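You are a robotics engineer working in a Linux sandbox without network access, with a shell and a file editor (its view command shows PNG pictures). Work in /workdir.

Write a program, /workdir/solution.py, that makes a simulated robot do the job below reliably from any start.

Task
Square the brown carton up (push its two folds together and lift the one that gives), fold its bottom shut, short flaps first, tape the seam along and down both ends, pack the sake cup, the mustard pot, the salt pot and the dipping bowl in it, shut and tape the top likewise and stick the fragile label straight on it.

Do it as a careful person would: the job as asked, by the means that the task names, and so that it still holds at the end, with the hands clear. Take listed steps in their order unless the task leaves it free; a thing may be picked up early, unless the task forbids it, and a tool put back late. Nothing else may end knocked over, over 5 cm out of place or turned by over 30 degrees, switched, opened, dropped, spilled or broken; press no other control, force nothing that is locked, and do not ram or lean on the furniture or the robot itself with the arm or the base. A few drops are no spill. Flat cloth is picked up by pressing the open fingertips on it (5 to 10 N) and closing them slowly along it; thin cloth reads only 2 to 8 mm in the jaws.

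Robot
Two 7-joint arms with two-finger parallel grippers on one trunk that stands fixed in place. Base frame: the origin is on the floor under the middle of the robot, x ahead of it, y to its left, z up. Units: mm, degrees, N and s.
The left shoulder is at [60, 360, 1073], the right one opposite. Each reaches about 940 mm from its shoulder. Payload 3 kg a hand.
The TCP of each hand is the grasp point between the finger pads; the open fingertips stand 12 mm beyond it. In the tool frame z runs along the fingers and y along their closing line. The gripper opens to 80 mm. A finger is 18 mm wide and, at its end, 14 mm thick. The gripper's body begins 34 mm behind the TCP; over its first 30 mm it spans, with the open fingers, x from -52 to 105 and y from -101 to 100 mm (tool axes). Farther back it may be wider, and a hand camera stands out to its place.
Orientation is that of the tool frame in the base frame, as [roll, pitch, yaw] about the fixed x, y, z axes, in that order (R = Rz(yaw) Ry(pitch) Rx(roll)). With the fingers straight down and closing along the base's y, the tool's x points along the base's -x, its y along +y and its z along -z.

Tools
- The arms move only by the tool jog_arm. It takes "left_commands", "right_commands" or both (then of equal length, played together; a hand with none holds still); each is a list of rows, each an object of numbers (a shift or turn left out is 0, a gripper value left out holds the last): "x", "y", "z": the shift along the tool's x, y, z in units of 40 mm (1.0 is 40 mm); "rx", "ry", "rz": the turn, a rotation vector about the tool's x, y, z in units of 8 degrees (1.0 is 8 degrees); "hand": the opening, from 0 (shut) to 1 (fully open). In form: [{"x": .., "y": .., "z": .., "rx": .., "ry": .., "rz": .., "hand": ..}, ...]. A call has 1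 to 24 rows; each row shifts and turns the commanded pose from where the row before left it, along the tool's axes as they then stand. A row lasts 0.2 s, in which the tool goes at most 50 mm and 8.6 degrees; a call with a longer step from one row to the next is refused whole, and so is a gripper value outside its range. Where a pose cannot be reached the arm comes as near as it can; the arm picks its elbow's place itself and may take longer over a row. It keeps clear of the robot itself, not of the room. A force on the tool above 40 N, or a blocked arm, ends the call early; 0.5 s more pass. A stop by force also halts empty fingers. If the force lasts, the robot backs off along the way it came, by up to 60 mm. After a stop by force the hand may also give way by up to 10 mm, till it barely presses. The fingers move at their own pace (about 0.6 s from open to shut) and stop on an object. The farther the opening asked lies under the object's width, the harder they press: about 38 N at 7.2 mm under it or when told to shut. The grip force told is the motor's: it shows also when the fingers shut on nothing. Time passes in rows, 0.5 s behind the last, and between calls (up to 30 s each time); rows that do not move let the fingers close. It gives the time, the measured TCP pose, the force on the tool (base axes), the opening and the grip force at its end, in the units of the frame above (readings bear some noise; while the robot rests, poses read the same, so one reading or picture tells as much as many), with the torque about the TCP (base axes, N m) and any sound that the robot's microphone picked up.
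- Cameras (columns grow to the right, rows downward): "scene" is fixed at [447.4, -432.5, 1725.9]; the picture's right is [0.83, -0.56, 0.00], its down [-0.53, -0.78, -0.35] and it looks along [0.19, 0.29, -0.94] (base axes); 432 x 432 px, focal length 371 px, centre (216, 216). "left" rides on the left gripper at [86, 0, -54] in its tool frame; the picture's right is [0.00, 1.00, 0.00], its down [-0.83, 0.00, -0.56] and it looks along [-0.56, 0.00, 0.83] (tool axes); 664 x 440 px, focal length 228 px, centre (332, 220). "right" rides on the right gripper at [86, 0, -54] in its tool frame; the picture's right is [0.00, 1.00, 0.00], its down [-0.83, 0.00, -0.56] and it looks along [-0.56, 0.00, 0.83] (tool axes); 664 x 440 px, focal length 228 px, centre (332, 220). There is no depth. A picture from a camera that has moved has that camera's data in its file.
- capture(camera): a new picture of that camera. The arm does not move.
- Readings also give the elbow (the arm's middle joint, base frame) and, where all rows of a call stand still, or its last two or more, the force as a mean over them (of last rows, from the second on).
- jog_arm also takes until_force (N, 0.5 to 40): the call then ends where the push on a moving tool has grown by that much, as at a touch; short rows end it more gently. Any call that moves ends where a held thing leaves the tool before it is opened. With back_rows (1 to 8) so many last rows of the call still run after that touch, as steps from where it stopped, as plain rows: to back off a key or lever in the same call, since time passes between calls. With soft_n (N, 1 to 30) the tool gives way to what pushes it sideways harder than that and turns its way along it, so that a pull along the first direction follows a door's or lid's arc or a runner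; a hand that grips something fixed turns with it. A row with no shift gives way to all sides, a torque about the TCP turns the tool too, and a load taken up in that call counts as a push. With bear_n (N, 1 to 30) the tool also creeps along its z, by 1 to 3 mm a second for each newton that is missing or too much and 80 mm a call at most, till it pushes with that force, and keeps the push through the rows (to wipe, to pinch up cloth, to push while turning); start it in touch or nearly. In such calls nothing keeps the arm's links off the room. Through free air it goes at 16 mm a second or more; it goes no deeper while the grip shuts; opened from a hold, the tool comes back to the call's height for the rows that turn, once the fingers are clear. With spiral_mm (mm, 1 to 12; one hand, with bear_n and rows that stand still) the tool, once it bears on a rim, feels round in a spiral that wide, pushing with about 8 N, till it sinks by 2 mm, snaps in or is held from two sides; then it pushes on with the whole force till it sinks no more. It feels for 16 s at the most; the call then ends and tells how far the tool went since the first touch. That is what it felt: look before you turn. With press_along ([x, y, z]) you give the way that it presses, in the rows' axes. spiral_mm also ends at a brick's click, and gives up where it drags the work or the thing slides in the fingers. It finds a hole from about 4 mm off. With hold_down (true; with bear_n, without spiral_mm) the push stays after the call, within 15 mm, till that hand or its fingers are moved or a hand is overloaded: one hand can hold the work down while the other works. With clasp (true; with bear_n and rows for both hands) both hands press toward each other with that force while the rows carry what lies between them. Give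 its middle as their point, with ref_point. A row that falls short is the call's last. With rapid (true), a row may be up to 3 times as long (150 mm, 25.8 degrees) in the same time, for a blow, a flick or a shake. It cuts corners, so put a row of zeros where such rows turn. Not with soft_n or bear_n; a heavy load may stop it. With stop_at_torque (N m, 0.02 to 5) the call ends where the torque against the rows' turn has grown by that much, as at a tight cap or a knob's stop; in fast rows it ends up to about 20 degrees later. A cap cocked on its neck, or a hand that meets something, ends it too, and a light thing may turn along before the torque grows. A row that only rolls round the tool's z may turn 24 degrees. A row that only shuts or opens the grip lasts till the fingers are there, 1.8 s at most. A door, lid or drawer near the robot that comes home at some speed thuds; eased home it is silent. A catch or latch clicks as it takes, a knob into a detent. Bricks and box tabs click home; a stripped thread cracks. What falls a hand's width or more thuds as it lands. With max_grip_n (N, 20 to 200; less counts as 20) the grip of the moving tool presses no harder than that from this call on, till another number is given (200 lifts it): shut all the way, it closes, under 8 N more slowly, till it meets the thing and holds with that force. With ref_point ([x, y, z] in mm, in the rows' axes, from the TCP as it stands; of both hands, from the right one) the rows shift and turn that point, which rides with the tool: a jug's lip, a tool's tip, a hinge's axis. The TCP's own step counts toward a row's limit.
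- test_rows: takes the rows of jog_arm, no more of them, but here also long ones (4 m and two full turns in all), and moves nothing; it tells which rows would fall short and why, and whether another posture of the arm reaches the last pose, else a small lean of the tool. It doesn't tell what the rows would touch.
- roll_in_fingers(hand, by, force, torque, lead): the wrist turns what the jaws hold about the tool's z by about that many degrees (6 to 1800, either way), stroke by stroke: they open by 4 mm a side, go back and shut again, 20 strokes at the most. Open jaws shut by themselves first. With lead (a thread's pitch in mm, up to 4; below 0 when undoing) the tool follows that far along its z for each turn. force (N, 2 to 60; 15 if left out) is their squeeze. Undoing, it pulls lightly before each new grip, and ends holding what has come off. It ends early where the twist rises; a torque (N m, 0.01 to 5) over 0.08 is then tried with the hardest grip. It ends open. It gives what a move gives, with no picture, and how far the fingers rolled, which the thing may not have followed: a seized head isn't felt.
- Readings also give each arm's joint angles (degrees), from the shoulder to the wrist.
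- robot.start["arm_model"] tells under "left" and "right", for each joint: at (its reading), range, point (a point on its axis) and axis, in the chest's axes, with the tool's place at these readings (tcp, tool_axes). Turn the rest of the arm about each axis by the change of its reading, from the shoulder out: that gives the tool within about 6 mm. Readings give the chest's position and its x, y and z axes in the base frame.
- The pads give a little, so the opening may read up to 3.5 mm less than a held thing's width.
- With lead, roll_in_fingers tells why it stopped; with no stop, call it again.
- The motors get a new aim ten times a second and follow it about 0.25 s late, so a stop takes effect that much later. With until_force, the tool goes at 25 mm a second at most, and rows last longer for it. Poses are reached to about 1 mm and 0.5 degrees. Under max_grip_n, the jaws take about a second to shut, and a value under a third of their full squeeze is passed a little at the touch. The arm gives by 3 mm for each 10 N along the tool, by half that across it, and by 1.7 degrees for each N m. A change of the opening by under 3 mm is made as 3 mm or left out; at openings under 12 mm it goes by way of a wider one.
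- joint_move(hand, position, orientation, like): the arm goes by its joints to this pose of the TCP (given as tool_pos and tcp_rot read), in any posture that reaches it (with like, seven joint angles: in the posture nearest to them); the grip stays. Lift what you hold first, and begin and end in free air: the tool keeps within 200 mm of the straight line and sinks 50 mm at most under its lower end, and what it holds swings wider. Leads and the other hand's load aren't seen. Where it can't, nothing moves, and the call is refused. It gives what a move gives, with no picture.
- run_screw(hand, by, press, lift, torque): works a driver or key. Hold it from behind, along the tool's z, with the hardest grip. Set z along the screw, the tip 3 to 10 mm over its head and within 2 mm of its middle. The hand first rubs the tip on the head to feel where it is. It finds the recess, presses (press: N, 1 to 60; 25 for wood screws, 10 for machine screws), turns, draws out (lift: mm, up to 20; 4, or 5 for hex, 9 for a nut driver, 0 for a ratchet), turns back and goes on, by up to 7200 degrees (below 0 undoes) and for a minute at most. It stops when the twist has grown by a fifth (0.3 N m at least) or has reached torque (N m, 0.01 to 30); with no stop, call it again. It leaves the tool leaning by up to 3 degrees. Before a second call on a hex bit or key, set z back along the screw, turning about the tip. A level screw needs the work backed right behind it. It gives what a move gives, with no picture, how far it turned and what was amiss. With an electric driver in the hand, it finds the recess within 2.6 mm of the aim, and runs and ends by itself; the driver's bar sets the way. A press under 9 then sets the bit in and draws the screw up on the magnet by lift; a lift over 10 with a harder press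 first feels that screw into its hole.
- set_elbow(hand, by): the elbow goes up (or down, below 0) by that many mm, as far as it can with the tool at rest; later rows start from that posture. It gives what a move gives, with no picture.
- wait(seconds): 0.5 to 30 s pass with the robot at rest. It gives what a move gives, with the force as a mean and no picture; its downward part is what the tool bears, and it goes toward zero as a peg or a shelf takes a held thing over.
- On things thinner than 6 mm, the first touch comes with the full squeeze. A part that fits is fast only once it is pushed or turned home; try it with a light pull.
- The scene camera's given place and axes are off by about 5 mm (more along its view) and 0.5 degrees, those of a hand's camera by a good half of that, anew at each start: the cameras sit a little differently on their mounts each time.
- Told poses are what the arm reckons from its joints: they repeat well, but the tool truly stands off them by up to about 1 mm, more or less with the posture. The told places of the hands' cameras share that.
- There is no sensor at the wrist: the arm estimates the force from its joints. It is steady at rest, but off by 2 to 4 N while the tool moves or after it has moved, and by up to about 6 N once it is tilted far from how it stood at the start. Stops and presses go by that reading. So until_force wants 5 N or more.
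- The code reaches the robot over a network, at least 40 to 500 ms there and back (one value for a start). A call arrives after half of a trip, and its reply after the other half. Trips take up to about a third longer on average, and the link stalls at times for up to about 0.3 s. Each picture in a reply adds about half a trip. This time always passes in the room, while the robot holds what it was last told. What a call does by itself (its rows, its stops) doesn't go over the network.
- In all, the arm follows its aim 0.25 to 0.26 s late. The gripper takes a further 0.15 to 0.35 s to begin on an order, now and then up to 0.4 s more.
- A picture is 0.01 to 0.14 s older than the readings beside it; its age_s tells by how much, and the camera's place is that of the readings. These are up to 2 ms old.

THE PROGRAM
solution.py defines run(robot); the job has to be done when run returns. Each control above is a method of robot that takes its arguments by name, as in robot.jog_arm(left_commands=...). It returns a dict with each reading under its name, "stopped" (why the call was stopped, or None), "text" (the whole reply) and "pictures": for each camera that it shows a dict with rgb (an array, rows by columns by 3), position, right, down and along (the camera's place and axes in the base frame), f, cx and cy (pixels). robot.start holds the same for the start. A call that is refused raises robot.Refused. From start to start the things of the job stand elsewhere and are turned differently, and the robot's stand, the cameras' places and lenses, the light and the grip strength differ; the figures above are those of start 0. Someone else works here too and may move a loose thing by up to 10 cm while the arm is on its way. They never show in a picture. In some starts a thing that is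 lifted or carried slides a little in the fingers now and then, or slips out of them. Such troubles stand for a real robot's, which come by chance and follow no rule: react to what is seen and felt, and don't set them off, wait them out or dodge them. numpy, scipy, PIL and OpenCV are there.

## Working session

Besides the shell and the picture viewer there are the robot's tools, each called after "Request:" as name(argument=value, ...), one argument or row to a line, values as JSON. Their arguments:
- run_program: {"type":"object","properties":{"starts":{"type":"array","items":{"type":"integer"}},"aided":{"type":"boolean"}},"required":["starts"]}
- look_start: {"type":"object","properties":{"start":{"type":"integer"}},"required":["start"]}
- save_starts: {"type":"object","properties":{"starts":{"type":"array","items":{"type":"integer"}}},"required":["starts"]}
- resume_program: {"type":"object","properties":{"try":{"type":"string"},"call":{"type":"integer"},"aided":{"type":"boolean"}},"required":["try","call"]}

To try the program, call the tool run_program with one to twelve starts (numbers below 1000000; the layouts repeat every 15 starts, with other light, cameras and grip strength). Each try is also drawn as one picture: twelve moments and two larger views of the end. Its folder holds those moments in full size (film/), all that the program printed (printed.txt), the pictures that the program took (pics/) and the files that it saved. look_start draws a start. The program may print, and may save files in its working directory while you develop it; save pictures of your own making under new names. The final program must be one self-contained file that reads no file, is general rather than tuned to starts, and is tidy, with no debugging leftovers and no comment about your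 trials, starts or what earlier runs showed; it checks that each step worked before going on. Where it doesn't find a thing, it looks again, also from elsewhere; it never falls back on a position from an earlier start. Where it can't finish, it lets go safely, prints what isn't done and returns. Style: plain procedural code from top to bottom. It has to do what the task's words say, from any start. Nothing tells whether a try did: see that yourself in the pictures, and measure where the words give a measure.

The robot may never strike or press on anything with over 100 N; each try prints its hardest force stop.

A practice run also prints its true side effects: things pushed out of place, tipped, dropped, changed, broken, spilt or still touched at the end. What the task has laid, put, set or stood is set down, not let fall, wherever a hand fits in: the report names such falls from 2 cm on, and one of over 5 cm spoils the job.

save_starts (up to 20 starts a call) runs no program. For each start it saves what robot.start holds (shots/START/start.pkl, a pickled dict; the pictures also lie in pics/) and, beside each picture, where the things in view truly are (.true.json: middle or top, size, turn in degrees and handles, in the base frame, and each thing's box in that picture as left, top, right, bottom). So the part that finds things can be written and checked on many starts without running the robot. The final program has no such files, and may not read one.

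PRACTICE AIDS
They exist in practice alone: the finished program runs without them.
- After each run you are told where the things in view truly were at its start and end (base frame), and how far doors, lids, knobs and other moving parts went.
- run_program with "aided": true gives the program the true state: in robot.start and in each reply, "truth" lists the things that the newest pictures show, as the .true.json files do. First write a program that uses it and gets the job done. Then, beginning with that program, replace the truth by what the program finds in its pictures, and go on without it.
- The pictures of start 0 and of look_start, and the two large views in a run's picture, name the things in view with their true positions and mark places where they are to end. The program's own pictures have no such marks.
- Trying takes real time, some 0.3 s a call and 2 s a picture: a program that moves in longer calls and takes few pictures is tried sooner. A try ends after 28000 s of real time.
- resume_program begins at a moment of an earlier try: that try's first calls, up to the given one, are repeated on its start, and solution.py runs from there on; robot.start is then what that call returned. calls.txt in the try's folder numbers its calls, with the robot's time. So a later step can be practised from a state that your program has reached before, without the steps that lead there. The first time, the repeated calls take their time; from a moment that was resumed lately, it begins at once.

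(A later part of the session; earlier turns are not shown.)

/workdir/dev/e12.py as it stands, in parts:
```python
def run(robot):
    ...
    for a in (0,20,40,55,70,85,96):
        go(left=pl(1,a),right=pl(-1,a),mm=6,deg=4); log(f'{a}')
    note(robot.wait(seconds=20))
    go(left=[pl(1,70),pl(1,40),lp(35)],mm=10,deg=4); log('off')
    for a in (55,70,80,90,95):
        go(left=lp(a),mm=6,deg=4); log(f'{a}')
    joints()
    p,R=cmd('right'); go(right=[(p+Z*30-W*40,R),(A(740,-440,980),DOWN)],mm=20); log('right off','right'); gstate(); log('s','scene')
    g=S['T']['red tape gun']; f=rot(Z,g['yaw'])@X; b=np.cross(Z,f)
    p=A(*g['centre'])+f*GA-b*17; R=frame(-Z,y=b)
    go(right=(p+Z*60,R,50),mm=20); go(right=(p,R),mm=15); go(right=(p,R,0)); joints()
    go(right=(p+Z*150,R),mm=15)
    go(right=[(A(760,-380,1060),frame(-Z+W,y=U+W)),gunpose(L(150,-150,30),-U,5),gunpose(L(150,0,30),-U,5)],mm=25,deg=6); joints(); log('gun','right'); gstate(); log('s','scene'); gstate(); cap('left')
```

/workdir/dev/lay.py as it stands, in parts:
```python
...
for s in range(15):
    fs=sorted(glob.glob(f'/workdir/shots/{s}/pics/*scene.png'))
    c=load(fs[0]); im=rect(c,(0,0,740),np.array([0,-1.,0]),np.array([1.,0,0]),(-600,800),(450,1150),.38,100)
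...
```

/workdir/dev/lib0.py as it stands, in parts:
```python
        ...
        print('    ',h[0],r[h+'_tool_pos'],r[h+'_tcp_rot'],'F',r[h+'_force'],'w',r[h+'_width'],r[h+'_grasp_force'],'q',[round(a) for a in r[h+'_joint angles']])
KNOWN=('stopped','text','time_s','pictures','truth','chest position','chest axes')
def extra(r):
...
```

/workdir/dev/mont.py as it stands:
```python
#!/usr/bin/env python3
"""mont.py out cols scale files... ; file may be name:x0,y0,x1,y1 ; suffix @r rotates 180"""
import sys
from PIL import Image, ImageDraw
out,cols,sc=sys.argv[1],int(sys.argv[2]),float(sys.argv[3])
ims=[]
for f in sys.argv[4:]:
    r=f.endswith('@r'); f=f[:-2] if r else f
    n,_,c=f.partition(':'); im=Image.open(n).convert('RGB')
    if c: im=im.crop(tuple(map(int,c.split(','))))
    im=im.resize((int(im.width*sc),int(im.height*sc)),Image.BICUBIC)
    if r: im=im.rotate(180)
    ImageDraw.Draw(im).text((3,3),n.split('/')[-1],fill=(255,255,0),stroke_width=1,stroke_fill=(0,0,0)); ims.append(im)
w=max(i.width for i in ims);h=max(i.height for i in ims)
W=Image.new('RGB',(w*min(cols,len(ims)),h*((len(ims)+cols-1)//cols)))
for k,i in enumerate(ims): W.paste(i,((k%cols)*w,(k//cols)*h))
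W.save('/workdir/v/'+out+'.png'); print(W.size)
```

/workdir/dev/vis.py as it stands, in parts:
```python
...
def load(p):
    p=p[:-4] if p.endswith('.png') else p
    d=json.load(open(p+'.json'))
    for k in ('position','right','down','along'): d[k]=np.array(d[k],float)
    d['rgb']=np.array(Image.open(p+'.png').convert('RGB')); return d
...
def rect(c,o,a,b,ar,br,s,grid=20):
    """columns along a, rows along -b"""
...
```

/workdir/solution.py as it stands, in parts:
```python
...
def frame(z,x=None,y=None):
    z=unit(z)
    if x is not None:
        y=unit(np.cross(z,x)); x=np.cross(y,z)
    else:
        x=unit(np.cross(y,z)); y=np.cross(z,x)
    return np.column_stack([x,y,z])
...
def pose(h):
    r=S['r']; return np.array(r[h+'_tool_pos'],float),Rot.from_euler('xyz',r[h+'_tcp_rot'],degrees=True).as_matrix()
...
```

View /workdir/runs/031_start13/film.png

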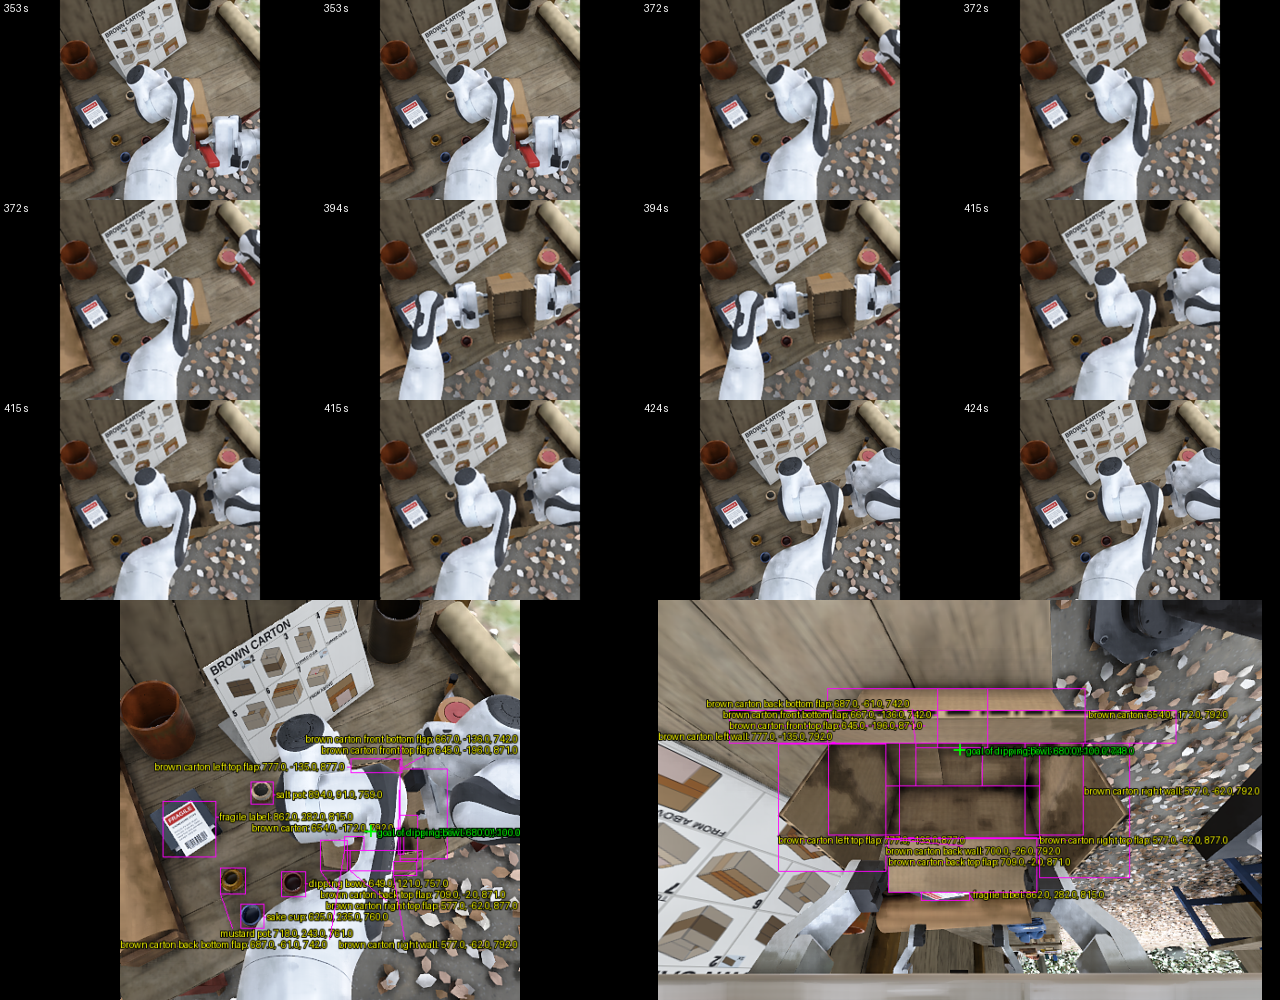

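```bash
mkdir -p /workdir/src; cd /workdir/src
cat > a_head.py <<'EOF'
"""Square up a flat carton, tape its bottom, pack four pots, tape its top and label it.

Units are mm, degrees and N, in the robot's base frame. A pose is (TCP position, tool axes as columns,
opening or None). The carton's own axes are u (along the seam), w (across it) and z (up from the table).
"""
import itertools

import cv2
import numpy as np
from scipy.optimize import least_squares
from scipy.spatial.transform import Rotation

X, Y, Z = np.eye(3)
HANDS = ("left", "right")
LOWEST_HEADING = {"left": -60, "right": 55}   # each wrist turns through one circle from here

HALF_LENGTH, HALF_WIDTH, BOARD, FLAP = 105, 75, 3.5, 75
WORK_SPOT = (680, -150)    # both hands reach all round the carton here
PACK_SPOT = (676, -200)
ACROSS, ALONG = -90, -20   # the seam's heading for short flaps and packing, and for long flaps and tape

state = {}


EOF
cat > b_move.py <<'EOF'
# ---------------------------------------------------------------- geometry

def vec(*values):
    return np.array(values, float)


def unit(v):
    return v / np.linalg.norm(v)


def cos(angle):
    return np.cos(np.radians(angle))


def sin(angle):
    return np.sin(np.radians(angle))


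def turn(axis, angle):
    return Rotation.from_rotvec(unit(axis) * np.radians(angle)).as_matrix()


def toward(heading):
    return vec(cos(heading), sin(heading), 0)


def heading_of(v):
    return np.degrees(np.arctan2(v[1], v[0]))


def on_table(place, height=0):
    return vec(place[0], place[1], state["table"] + height)


def local(place, u, w, z):
    """The point (u, w, z) of a thing that stands at place = (x, y, heading)."""
    return on_table(place, z) + toward(place[2]) * u + toward(place[2] + 90) * w


def axes(z, y):
    """Tool axes with the fingers along z and closing along y."""
    x = unit(np.cross(y, z))
    return np.column_stack([x, np.cross(unit(z), x), unit(z)])


def tilted(heading, tilt=0):
    """Tool axes with the camera toward heading and the fingers swung that way by tilt from straight down."""
    return axes(toward(heading) * sin(tilt) - Z * cos(tilt), toward(heading - 90))


def tips_at(point, R, opening=None, edge=0):
    """The pose that has the fingertips (or their edge, at that tool x) at point."""
    return point - R @ vec(edge, 0, 12), R, opening


def eye_at(point, R):
    return point - R @ vec(86, 0, -54), R, 80


def shifted(pose, shift, opening=None):
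    return pose[0] + shift, pose[1], pose[2] if opening is None else opening


# ---------------------------------------------------------------- motion

def call(name, **arguments):
    reply = getattr(state["robot"], name)(**arguments)
    if "left_tool_pos" in reply:
        state["reading"] = reply
    state["heard"] += " ".join(line for line in reply["text"].splitlines() if "heard" in line)
    return reply


def require(condition, problem):
    if not condition:
        raise RuntimeError(problem)


def measured(hand):
    reading = state["reading"]
    R = Rotation.from_euler("xyz", reading[hand + "_tcp_rot"], degrees=True).as_matrix()
    return vec(*reading[hand + "_tool_pos"]), R, None


def aim(hand):
    return state["aim"][hand]


def width(hand):
    return state["reading"][hand + "_width"]


def force(hand):
    return vec(*state["reading"][hand + "_force"])


def swing_and_heading(hand, R):
    """Split tool axes into a swing from straight down (a rotation vector) and the camera's heading."""
    across = np.cross(-Z, R[:, 2])
    swing = across * np.arccos(np.clip(-R[2, 2], -1, 1)) / max(np.linalg.norm(across), 1e-9)
    heading = heading_of(Rotation.from_rotvec(-swing).apply(R[:, 0]))
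    return swing, (heading - LOWEST_HEADING[hand]) % 360 + LOWEST_HEADING[hand]


def between(hand, a, b, part):
    """The pose that part of the way from a to b, turning the way round that the wrist allows."""
    (swing_a, heading_a), (swing_b, heading_b) = swing_and_heading(hand, a[1]), swing_and_heading(hand, b[1])
    swing = Rotation.from_rotvec(swing_a + (swing_b - swing_a) * part).as_matrix()
    return a[0] + (b[0] - a[0]) * part, swing @ tilted(heading_a + (heading_b - heading_a) * part), b[2]


def rows_needed(hand, a, b, mm, deg):
    way = [between(hand, a, b, part)[1] for part in np.linspace(0, 1, 7)]
    angle = 6 * max(np.degrees(Rotation.from_matrix(p.T @ q).magnitude()) for p, q in zip(way, way[1:]))
    return max(1, int(np.ceil(max(np.linalg.norm(b[0] - a[0]) / mm, angle / deg))))


def row(a, b):
    step = [*a[1].T @ (b[0] - a[0]) / 40, *Rotation.from_matrix(a[1].T @ b[1]).as_rotvec(degrees=True) / 8]
    command = dict(zip(("x", "y", "z", "rx", "ry", "rz"), map(float, step)))
    if b[2] is not None:
        command["hand"] = float(np.clip(b[2] / 80, 0, 1))
    return command


def move(left=None, right=None, mm=35, deg=7.5, **options):
    """Take one or both hands through their poses in step, at mm and deg a row. True if a touch ended it."""
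    goals = {hand: way if isinstance(way, list) else [way]
             for hand, way in zip(HANDS, (left, right)) if way is not None}
    path = {hand: [aim(hand)] for hand in goals}
    for index in range(max(map(len, goals.values()))):
        legs = {hand: (path[hand][-1], way[min(index, len(way) - 1)]) for hand, way in goals.items()}
        count = max(rows_needed(hand, *leg, mm, deg) for hand, leg in legs.items())
        for hand, leg in legs.items():
            path[hand] += [between(hand, *leg, (k + 1) / count) for k in range(count)]
    for first in range(0, max(map(len, path.values())) - 1, 24):
        piece = {hand: way[first:first + 25] for hand, way in path.items()}
        commands = {hand + "_commands": [row(a, b) for a, b in zip(way, way[1:])] for hand, way in piece.items()}
        reply = call("jog_arm", **commands, **options)
        if reply["stopped"] or "out of reach" in reply["text"]:
            state["aim"].update({hand: measured(hand) for hand in piece})
            require("as was asked" in str(reply["stopped"]), reply["stopped"] or "a pose is out of reach")
            return True
        state["aim"].update({hand: (*way[-1][:2], None) for hand, way in piece.items()})
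    return False


def move_one(hand, way, **options):
    return move(**{hand: way}, **options)


def shut(hand, newtons):
    """Shut the fingers and tell how thick the thing between them is."""
    move_one(hand, shifted(aim(hand), 0, 0), max_grip_n=newtons)
    return width(hand)


def let_go(hand, opening):
    move_one(hand, shifted(aim(hand), 0, opening))


EOF
cat > /workdir/dev/s1.py <<'EOF'
import pickle
def run(robot):
    state.update(robot=robot, reading=robot.start, heard="", table=740)
    state["aim"] = {hand: measured(hand) for hand in HANDS}
    T={}
    for l,r in ((((580,180),360,180,8),((580,-300),360,180,8)),(((700,260),340,90,30),((700,-450),340,270,30)),(((780,60),320,0,30),((780,-300),320,360,30)),(((600,130),320,0,62),((600,-350),320,360,62))):
        move(*[eye_at(on_table(p,h),tilted(a,t)) for p,h,a,t in (l,r)])
        print(*[[round(a) for a in state['reading'][h+'_joint angles']] for h in HANDS])
        for h in HANDS:
            for t in call('capture',camera=h).get('truth',[]): T[t['name']]=t
    pickle.dump(T,open('truth.pkl','wb'))
EOF
cat a_head.py b_move.py ../dev/s1.py > ../solution.py
```

```text
(no output)
```

Request:
run_program(
  starts=[0],
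  aided=true,
)

```text
start 0: the program ran to its end; ended at 16 s after 12 calls; force stops 0; side effects: none; picture: runs/038_start0/film.png
truly, at the start (base frame, mm): brown carton middle [759.0, -274.0, 742.0], turned -83.0 degrees; sake cup middle [710.0, 59.0, 760.0], turned 129.0 degrees; brown carton inside top [715.0, -280.0, 818.0], turned -83.0 degrees; mustard pot middle [655.0, 155.0, 761.0], turned -132.0 degrees; salt pot middle [787.0, -99.0, 759.0], turned -110.0 degrees; dipping bowl middle [639.0, -90.0, 757.0], turned -165.0 degrees; fragile label middle [831.0, 96.0, 815.0], turned -88.0 degrees; brown carton left bottom flap middle [671.0, -255.0, 748.0], turned to 0.0 degrees (shut 90.0, open 0.0); brown carton front bottom flap middle [671.0, -285.0, 742.0], turned to 0.0 degrees (shut 90.0, open 0.0); brown carton back bottom flap middle [689.0, -434.0, 751.0], turned to 0.0 degrees (shut 90.0, open 0.0); brown carton left wall middle [755.0, -244.0, 748.0], turned to 2.0 degrees (shut 90.0, open 0.0); label feeder middle [857.0, 97.0, 777.0], turned -88.0 degrees; brown carton back wall middle [777.0, -423.0, 751.0], turned to 178.0 degrees (shut 90.0, open 0.0); brown carton left top flap middle [839.0, -234.0, 748.0], turned to 0.0 degrees (shut 90.0, open 0.0)
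truly, at the end (base frame, mm): brown carton middle [759.0, -274.0, 742.0], turned -83.0 degrees; sake cup middle [710.0, 59.0, 760.0], turned 129.0 degrees; brown carton inside top [715.0, -280.0, 818.0], turned -83.0 degrees; mustard pot middle [655.0, 155.0, 761.0], turned -132.0 degrees; salt pot middle [787.0, -99.0, 759.0], turned -110.0 degrees; dipping bowl middle [639.0, -90.0, 757.0], turned -165.0 degrees; fragile label middle [831.0, 96.0, 815.0], turned -88.0 degrees; brown carton front bottom flap middle [671.0, -285.0, 742.0], turned to 0.0 degrees (shut 90.0, open 0.0); brown carton back bottom flap middle [689.0, -434.0, 751.0], turned to 0.0 degrees (shut 90.0, open 0.0); brown carton left bottom flap middle [671.0, -255.0, 748.0], turned to 0.0 degrees (shut 90.0, open 0.0); brown carton left wall middle [755.0, -244.0, 748.0], turned to 2.0 degrees (shut 90.0, open 0.0); brown carton back wall middle [777.0, -423.0, 751.0], turned to 178.0 degrees (shut 90.0, open 0.0); label feeder middle [857.0, 97.0, 777.0], turned -88.0 degrees; brown carton left top flap middle [839.0, -234.0, 748.0], turned to 0.0 degrees (shut 90.0, open 0.0); brown carton front top flap middle [847.0, -263.0, 742.0], turned to 0.0 degrees (shut 90.0, open 0.0); brown carton back top flap middle [866.0, -412.0, 751.0], turned to 0.0 degrees (shut 90.0, open 0.0)
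truly, parts that move: brown carton left bottom flap turns from 90 (shut) to 0 (open) degrees: 0 at the start, 0 to 0 on the way, 0 at the end; brown carton front bottom flap turns from 90 (shut) to 0 (open) degrees: 0 at the start, 0 to 0 on the way, 0 at the end; brown carton back bottom flap turns from 90 (shut) to 0 (open) degrees: 0 at the start, 0 to 0 on the way, 0 at the end; brown carton left wall turns from 90 (shut) to 0 (open) degrees: 2 at the start, 2 to 2 on the way, 2 at the end; brown carton back wall turns from 90 (shut) to 0 (open) degrees: 178 at the start, 178 to 178 on the way, 178 at the end; brown carton left top flap turns from 90 (shut) to 0 (open) degrees: 0 at the start, 0 to 0 on the way, 0 at the end; brown carton front top flap turns from 90 (shut) to 0 (open) degrees: 0 at the start, 0 to 0 on the way, 0 at the end; brown carton back top flap turns from 90 (shut) to 0 (open) degrees: 0 at the start, 0 to 0 on the way, 0 at the end
[14, 19, 2, 96, 2, 72, 15] [3, 15, 3, 102, 0, 71, 6]
[15, 30, 6, 89, -32, 76, -56] [0, 22, 4, 102, -36, 63, -68]
[7, 31, 20, 100, -46, 29, -122] [-18, 21, 21, 118, -34, 14, -149]
[22, 10, 3, 132, -133, 30, -32] [-91, 55, 84, 143, -153, 39, -75]
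```

```bash
cd /workdir; python3 dev/mont.py a 2 .9 runs/038_start0/pics/*.png; ls runs/038_start0 runs/038_start0/pics
```

```text
(1194, 2376)
runs/038_start0:
calls.txt
film
film.png
pics
printed.txt
solution.py
truth.pkl

runs/038_start0/pics:
000_left.json
000_left.png
000_right.json
000_right.png
000_scene.json
000_scene.png
002_left.json
002_left.png
003_right.json
003_right.png
006_left.json
006_left.png
007_right.json
007_right.png
009_left.json
009_left.png
010_right.json
010_right.png
013_left.json
013_left.png
014_right.json
014_right.png
```

View /workdir/v/a.png

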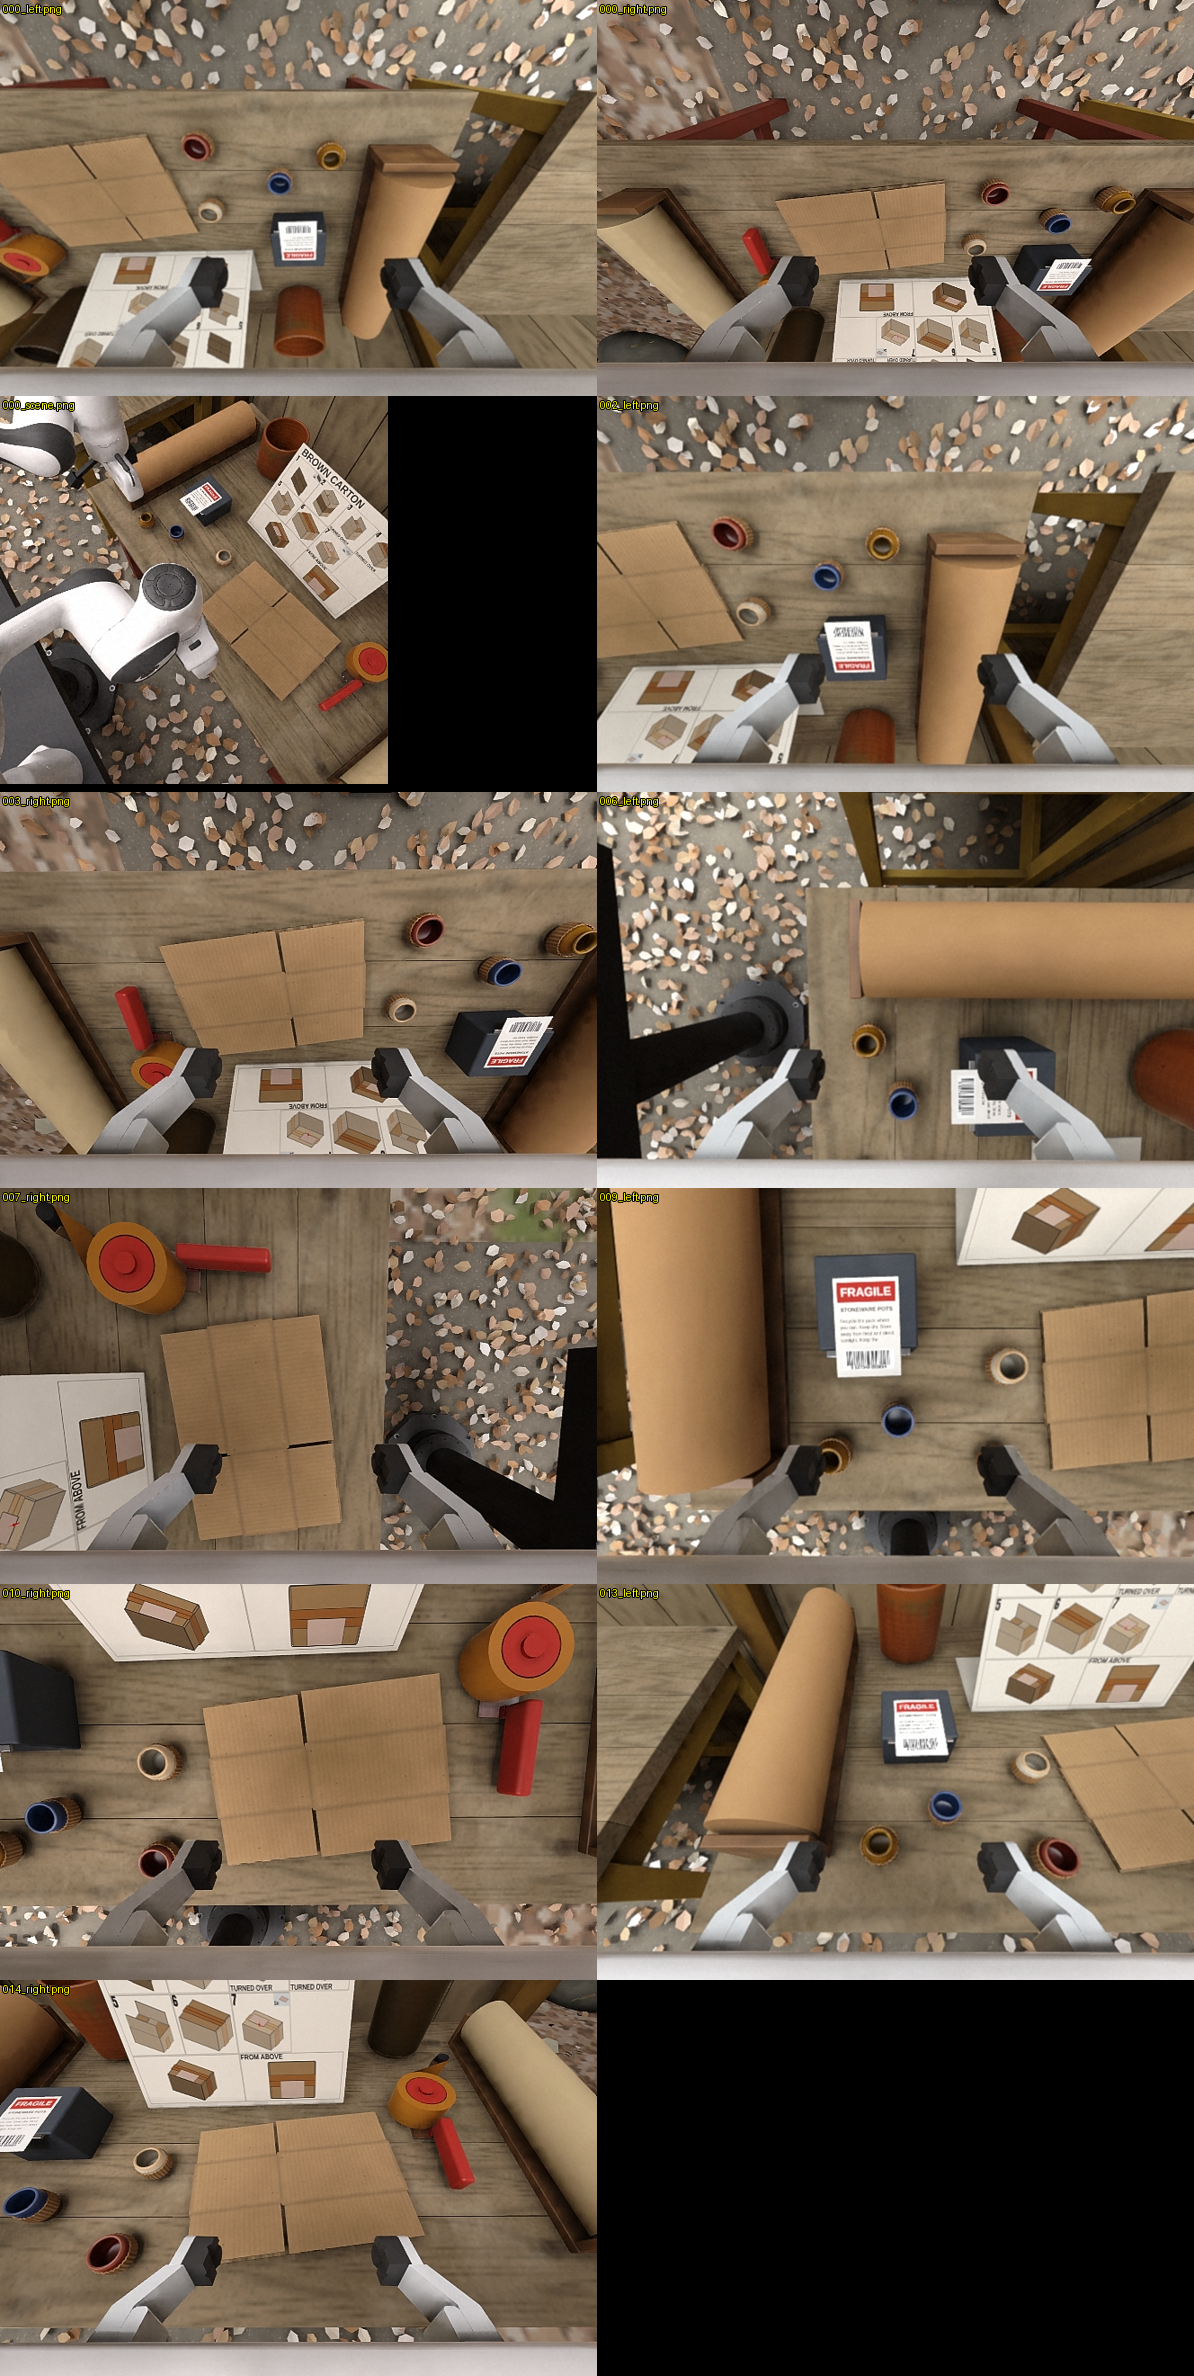

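```bash
cd /workdir/src
cat > c_camera.py <<'EOF'
# ---------------------------------------------------------------- cameras

def seated(picture, mount):
    """A camera's place and axes (right, down, along as columns), corrected by how it sits on its mount."""
    R = np.column_stack([picture["right"], picture["down"], picture["along"]])
    return picture["position"] + R @ mount[:3], R @ Rotation.from_rotvec(mount[3:], degrees=True).as_matrix()


def project(view, points):
    seen = (points - view["eye"]) @ view["axes"]
    depth = np.maximum(seen[..., 2:], 1e-3)
    return seen[..., :2] / depth * view["f"] + (view["cx"] - 0.5, view["cy"] - 0.5)


def sight_lines(view, pixels):
    """Unit vectors through pixels, in the camera's own axes."""
    lines = np.column_stack([(pixels - (view["cx"] - 0.5, view["cy"] - 0.5)) / view["f"], np.ones(len(pixels))])
    return lines / np.linalg.norm(lines, axis=1, keepdims=True)


def hide(view, corners):
    """Mark what lies behind a convex body as not seen."""
    outline = cv2.convexHull(np.clip(project(view, corners), -5000, 5000).astype(np.int32))
    cv2.fillConvexPoly(view["clear"], outline, 0)


def make_view(hand, picture):
    view = dict(picture, hand=hand, clear=np.ones(picture["rgb"].shape[:2], np.uint8))
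    view["eye"], view["axes"] = seated(picture, state["mount"].get(hand, np.zeros(6)))
    (tcp, R, _), gap, spare = measured(hand), width(hand) / 2, 2 if hand in state["mount"] else 9
    for side in (-1, 1):
        finger = [(x * (half + spare), side * (gap + y), z) for x in (-1, 1)
                  for half, thick, z in ((9, 15, 12 + spare), (12, 30, -40)) for y in (-spare, thick + spare)]
        hide(view, tcp + vec(*finger) @ R.T)
    hide(view, tcp + vec(*itertools.product((-30, 20), (-104, 104), (-34 + spare, -60))) @ R.T)
    return view


def look(hand):
    return make_view(hand, call("capture", camera=hand)["pictures"][hand])


def calibrate(views):
    """Find how both hand cameras sit on their mounts from features that several pictures share."""
    sift, pairs = cv2.SIFT_create(1500, contrastThreshold=0.008), []
    features = [sift.detectAndCompute(cv2.cvtColor(view["rgb"], cv2.COLOR_RGB2GRAY), view["clear"]) for view in views]
    for i, j in itertools.combinations(range(len(views)), 2):
        matches = [best for best, second in cv2.BFMatcher().knnMatch(features[i][1], features[j][1], k=2)
                   if best.distance < 0.8 * second.distance]
        if matches:
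            pairs.append((i, sight_lines(views[i], vec(*[features[i][0][m.queryIdx].pt for m in matches]) - 0.25),
                          j, sight_lines(views[j], vec(*[features[j][0][m.trainIdx].pt for m in matches]) - 0.25)))

    def crossings(mounts):
        """For each match, by how many pixels the sight lines miss each other, and at what height."""
        cameras = [seated(view, mounts.reshape(2, 6)[HANDS.index(view["hand"])]) for view in views]
        misses, heights = [], []
        for i, a, j, b in pairs:
            a, b, base = a @ cameras[i][1].T, b @ cameras[j][1].T, cameras[j][0] - cameras[i][0]
            normal = np.cross(a, b)
            size = np.linalg.norm(normal, axis=1) + 1e-9
            far_a, far_b = ((np.cross(base, line) * normal).sum(1) / size ** 2 for line in (b, a))
            misses.append(normal @ base / size / np.clip(np.hypot(far_a, far_b), 300, 2000) * views[i]["f"])
            heights.append(cameras[i][0][2] + far_a * a[:, 2])
        return np.concatenate(misses), np.concatenate(heights)

    mounts, spread = np.zeros(12), np.tile([3, 3, 5, 0.3, 0.3, 0.3], 2)
    for slack in (4, 1.2, 0.4):
        good = abs(crossings(mounts)[0]) < 4 * slack
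        mounts = least_squares(lambda m: np.r_[crossings(m)[0][good], 0.3 * m / spread], mounts,
                               loss="cauchy", f_scale=slack, x_scale=spread).x
    require(good.sum() > 150, "the hand cameras' pictures share too little to calibrate them")
    state["mount"] = dict(zip(HANDS, mounts.reshape(2, 6)))
    for view in views:
        view["eye"], view["axes"] = seated(view, state["mount"][view["hand"]])
    return crossings(mounts)[1][good]


EOF
cat > ../dev/off.py <<'EOF'
import sys,glob,json,pickle,re,os
from PIL import Image
G=globals()
for f in sorted(glob.glob('/workdir/src/[a-y]_*.py')): exec(compile(open(f).read(),f,'exec'),G)
state.update(table=740,mount={})
np.set_printoptions(precision=2,suppress=True,linewidth=170)
def loadpic(p):
    d=json.load(open(p[:-4]+'.json')); d['rgb']=np.array(Image.open(p).convert('RGB')); return d
def loadview(p,w=80):
    d=loadpic(p); h='left' if 'left' in p else 'right'
    C=np.column_stack([d['right'],d['down'],d['along']]); M=np.column_stack([[0,1,0],[-.8267,0,-.5626],[-.5626,0,.8267]]); R=C@M.T
    state['reading']={h+'_tool_pos':d['position']-R@vec(86.5,0,-54.5),h+'_tcp_rot':Rotation.from_matrix(R).as_euler('xyz',degrees=True),h+'_width':w}
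    return make_view(h,d)
def save(im,n='a'): Image.fromarray(im).save(f'/workdir/v/{n}.png')
EOF
cd ../dev; cat > t.py <<'EOF'
from off import *
import time
fs=[f for f in sorted(glob.glob('/workdir/runs/038_start0/pics/*.png')) if 'scene' not in f]
for sel in (fs,fs[:8],fs[2:],fs[:2]+fs[4:8]):
    state['mount']={}
    V=[loadview(f) for f in sel]; t=time.time(); H=calibrate(V)
    n,e=np.histogram(H,np.arange(730,756,1.)); print(time.time()-t,len(H),state['mount'],n)
V=[loadview(f) for f in fs[2:4]]
save(np.hstack([(v['rgb']*(0.6+0.4*v['clear'][...,None])).astype(np.uint8)[250:] for v in V]))
EOF
python3 t.py
```

```text
7.22248649597168 1610 {'left': array([-3.44, -1.24, -1.28, -0.2 ,  0.  , -0.21]), 'right': array([ 0.69, -0.75, -4.19, -0.06,  0.11,  0.  ])} [  1   3   3   4   7   9  11  25  58 191 166  75  28  15  12   9  10  10  10   9  18  27  21  16   2]
4.653444290161133 1052 {'left': array([-3.31, -1.  , -1.65, -0.18,  0.02, -0.22]), 'right': array([ 0.77, -0.17, -4.57, -0.05,  0.11, -0.01])} [  0   1   0   1   1   3   0   9  15  55 119 106  60  24   3   8   3   3   6   8   6  14   7  18   1]
3.4791362285614014 794 {'left': array([-3.42, -1.73, -1.1 , -0.27,  0.  , -0.23]), 'right': array([ 0.8 , -0.92, -4.04, -0.09,  0.1 ,  0.01])} [  0   2   5   1   5   7  10  12  42  91 120  57  14  10   6   9   4   7   5   4   7  20  14  10   3]
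2.078429937362671 297 {'left': array([-0.01, -2.06, -1.26, -0.33, -0.27, -0.2 ]), 'right': array([ 1.31, -0.44, -3.  , -0.11,  0.04,  0.08])} [ 0  0  0  0  1  0  0  3  5 24 79 43  6  1  3  1  1  3  3  3  3  5  7  3  0]
```

View /workdir/v/a.png

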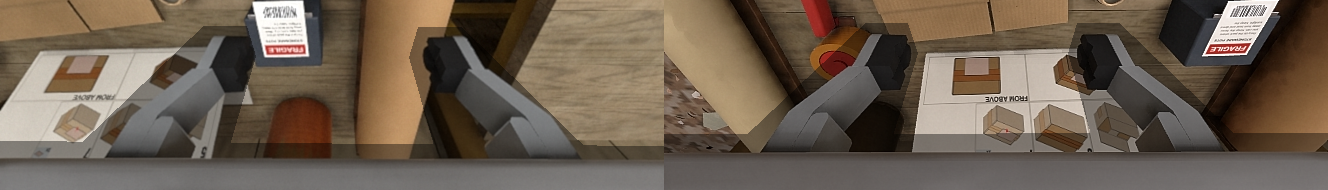

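```bash
cd /workdir/dev; cat > t.py <<'EOF'
from off import *
import vis
fs=[f for f in sorted(glob.glob('/workdir/runs/038_start0/pics/*.png')) if 'scene' not in f]
V=[loadview(f) for f in fs]; calibrate(V)
pickle.dump(state['mount'],open('/workdir/runs/038_start0/mount.pkl','wb'))
def C(v): return dict(v,position=v['eye'],right=v['axes'][:,0],down=v['axes'][:,1],along=v['axes'][:,2])
ims=[]
for f,v in zip(fs,V):
    if any(k in f for k in ('002_left','000_left','000_right','013_left')):
        print(f,v['eye']); ims.append(vis.rect(C(v),(650,0,740),-Y,Z,(-380,-110),(-20,200),1.5,20))
save(np.hstack(ims))
EOF
python3 t.py
```

```text
/workdir/runs/038_start0/pics/000_left.png [ 503.26   96.06 1125.16]
/workdir/runs/038_start0/pics/000_right.png [ 417.92 -287.41 1102.73]
/workdir/runs/038_start0/pics/002_left.png [ 577.51  177.87 1101.21]
/workdir/runs/038_start0/pics/013_left.png [ 599.91  134.04 1062.81]
```

View /workdir/v/a.png

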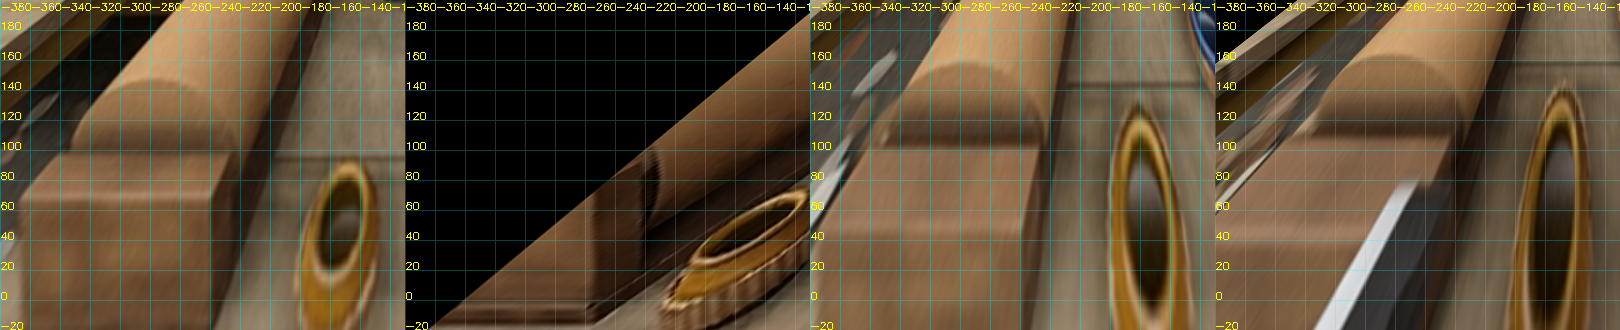

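```bash
cd /workdir/dev; cat > t.py <<'EOF'
from off import *
import vis
ims=[];LAY={}
for s in range(15):
    T={}
    for f in glob.glob(f'/workdir/shots/{s}/pics/*.true.json'):
        for t in json.load(open(f))['things']: T[t['name']]=t
    LAY[s]=T
    P={n:T[n]['centre'][:2] for n in ('sake cup','mustard pot','salt pot','dipping bowl') if n in T}
    F=T['label feeder']; fy=F['centre'][1]+60*(abs(cos(F['yaw']))+abs(sin(F['yaw'])))
    ym=max(max(p[1] for p in P.values())+27.5,fy)
    g=T.get('red tape gun',{})
    print(s,'C',T['brown carton']['centre'][:2],T['brown carton']['yaw'],*[f"{n[:3]}({p[0]:.0f},{p[1]:.0f})" for n,p in P.items()],'F',F['centre'][:2],F['yaw'],'edge',round(ym),'G',g.get('centre',[0,0])[:2],g.get('yaw'))
    cs=[vis.load(f) for f in glob.glob(f'/workdir/shots/{s}/pics/*left.png')+glob.glob(f'/workdir/shots/{s}/pics/*scene.png')]
    c=cs[0] if cs[0]['position'][1]<ym+30 else cs[1]
    im=vis.rect(c,(0,ym,740),-Y,X,(-120,100),(540,1000),.9,40); cv2.putText(im,str(s),(150,30),0,.8,(255,0,0),2); ims.append(im)
ims.append(ims[-1]*0)
save(np.vstack([np.hstack(ims[:8]),np.hstack(ims[8:])])); pickle.dump(LAY,open('lay.pkl','wb'))
EOF
python3 t.py
```

```text
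0 C [759.0, -274.0] -83.0 sak(710,59) mus(655,155) sal(787,-99) dip(639,-90) F [857.0, 97.0] -88.0 edge 182 G [0, 0] NoneTraceback (most recent call last):
  File "/workdir/dev/t.py", line 10, in <module>
    F=T['label feeder']; fy=F['centre'][1]+60*(abs(cos(F['yaw']))+abs(sin(F['yaw'])))
      ~^^^^^^^^^^^^^^^^
KeyError: 'label feeder'
```

View /workdir/v/a.png

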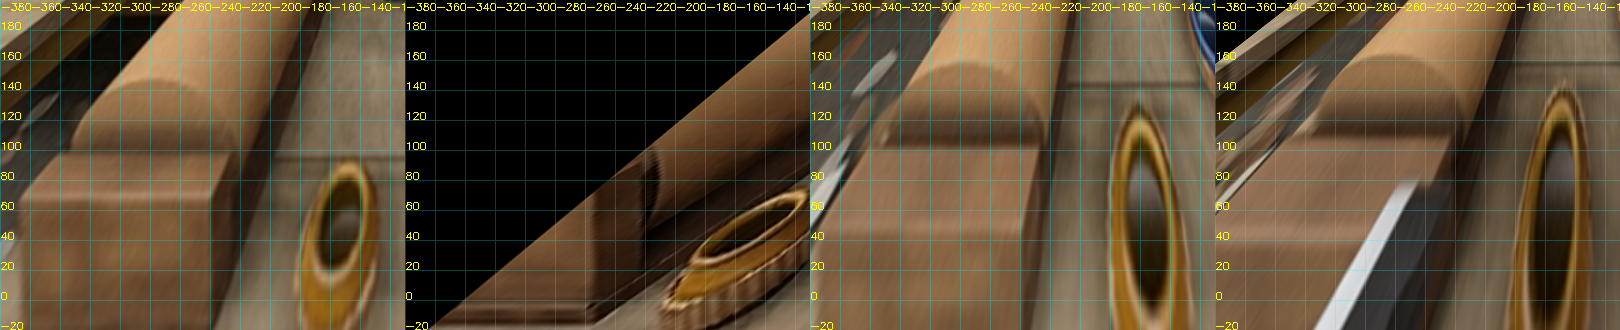

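```bash
cd /workdir/src
cat > /workdir/dev/s1.py <<'EOF'
import pickle
def run(robot):
    state.update(robot=robot, reading=robot.start, heard="", table=740)
    state["aim"] = {hand: measured(hand) for hand in HANDS}
    T={}
    for l,r in zip((((600,180),360,180,12), ((640,90),300,90,10), ((780,160),320,0,30), ((700,250),270,150,30)),(((600,-350),360,180,12), ((640,-260),300,120,10), ((780,-380),320,360,30), ((720,-480),270,240,30))):
        move(*[eye_at(on_table(p,h),tilted(a,t)) for p,h,a,t in (l,r)])
        for h in HANDS:
            for t in call('capture',camera=h).get('truth',[]): T[t['name']]=t
    pickle.dump(T,open('truth.pkl','wb'))
EOF
cat a_head.py b_move.py ../dev/s1.py > ../solution.py
```

```text
(no output)
```

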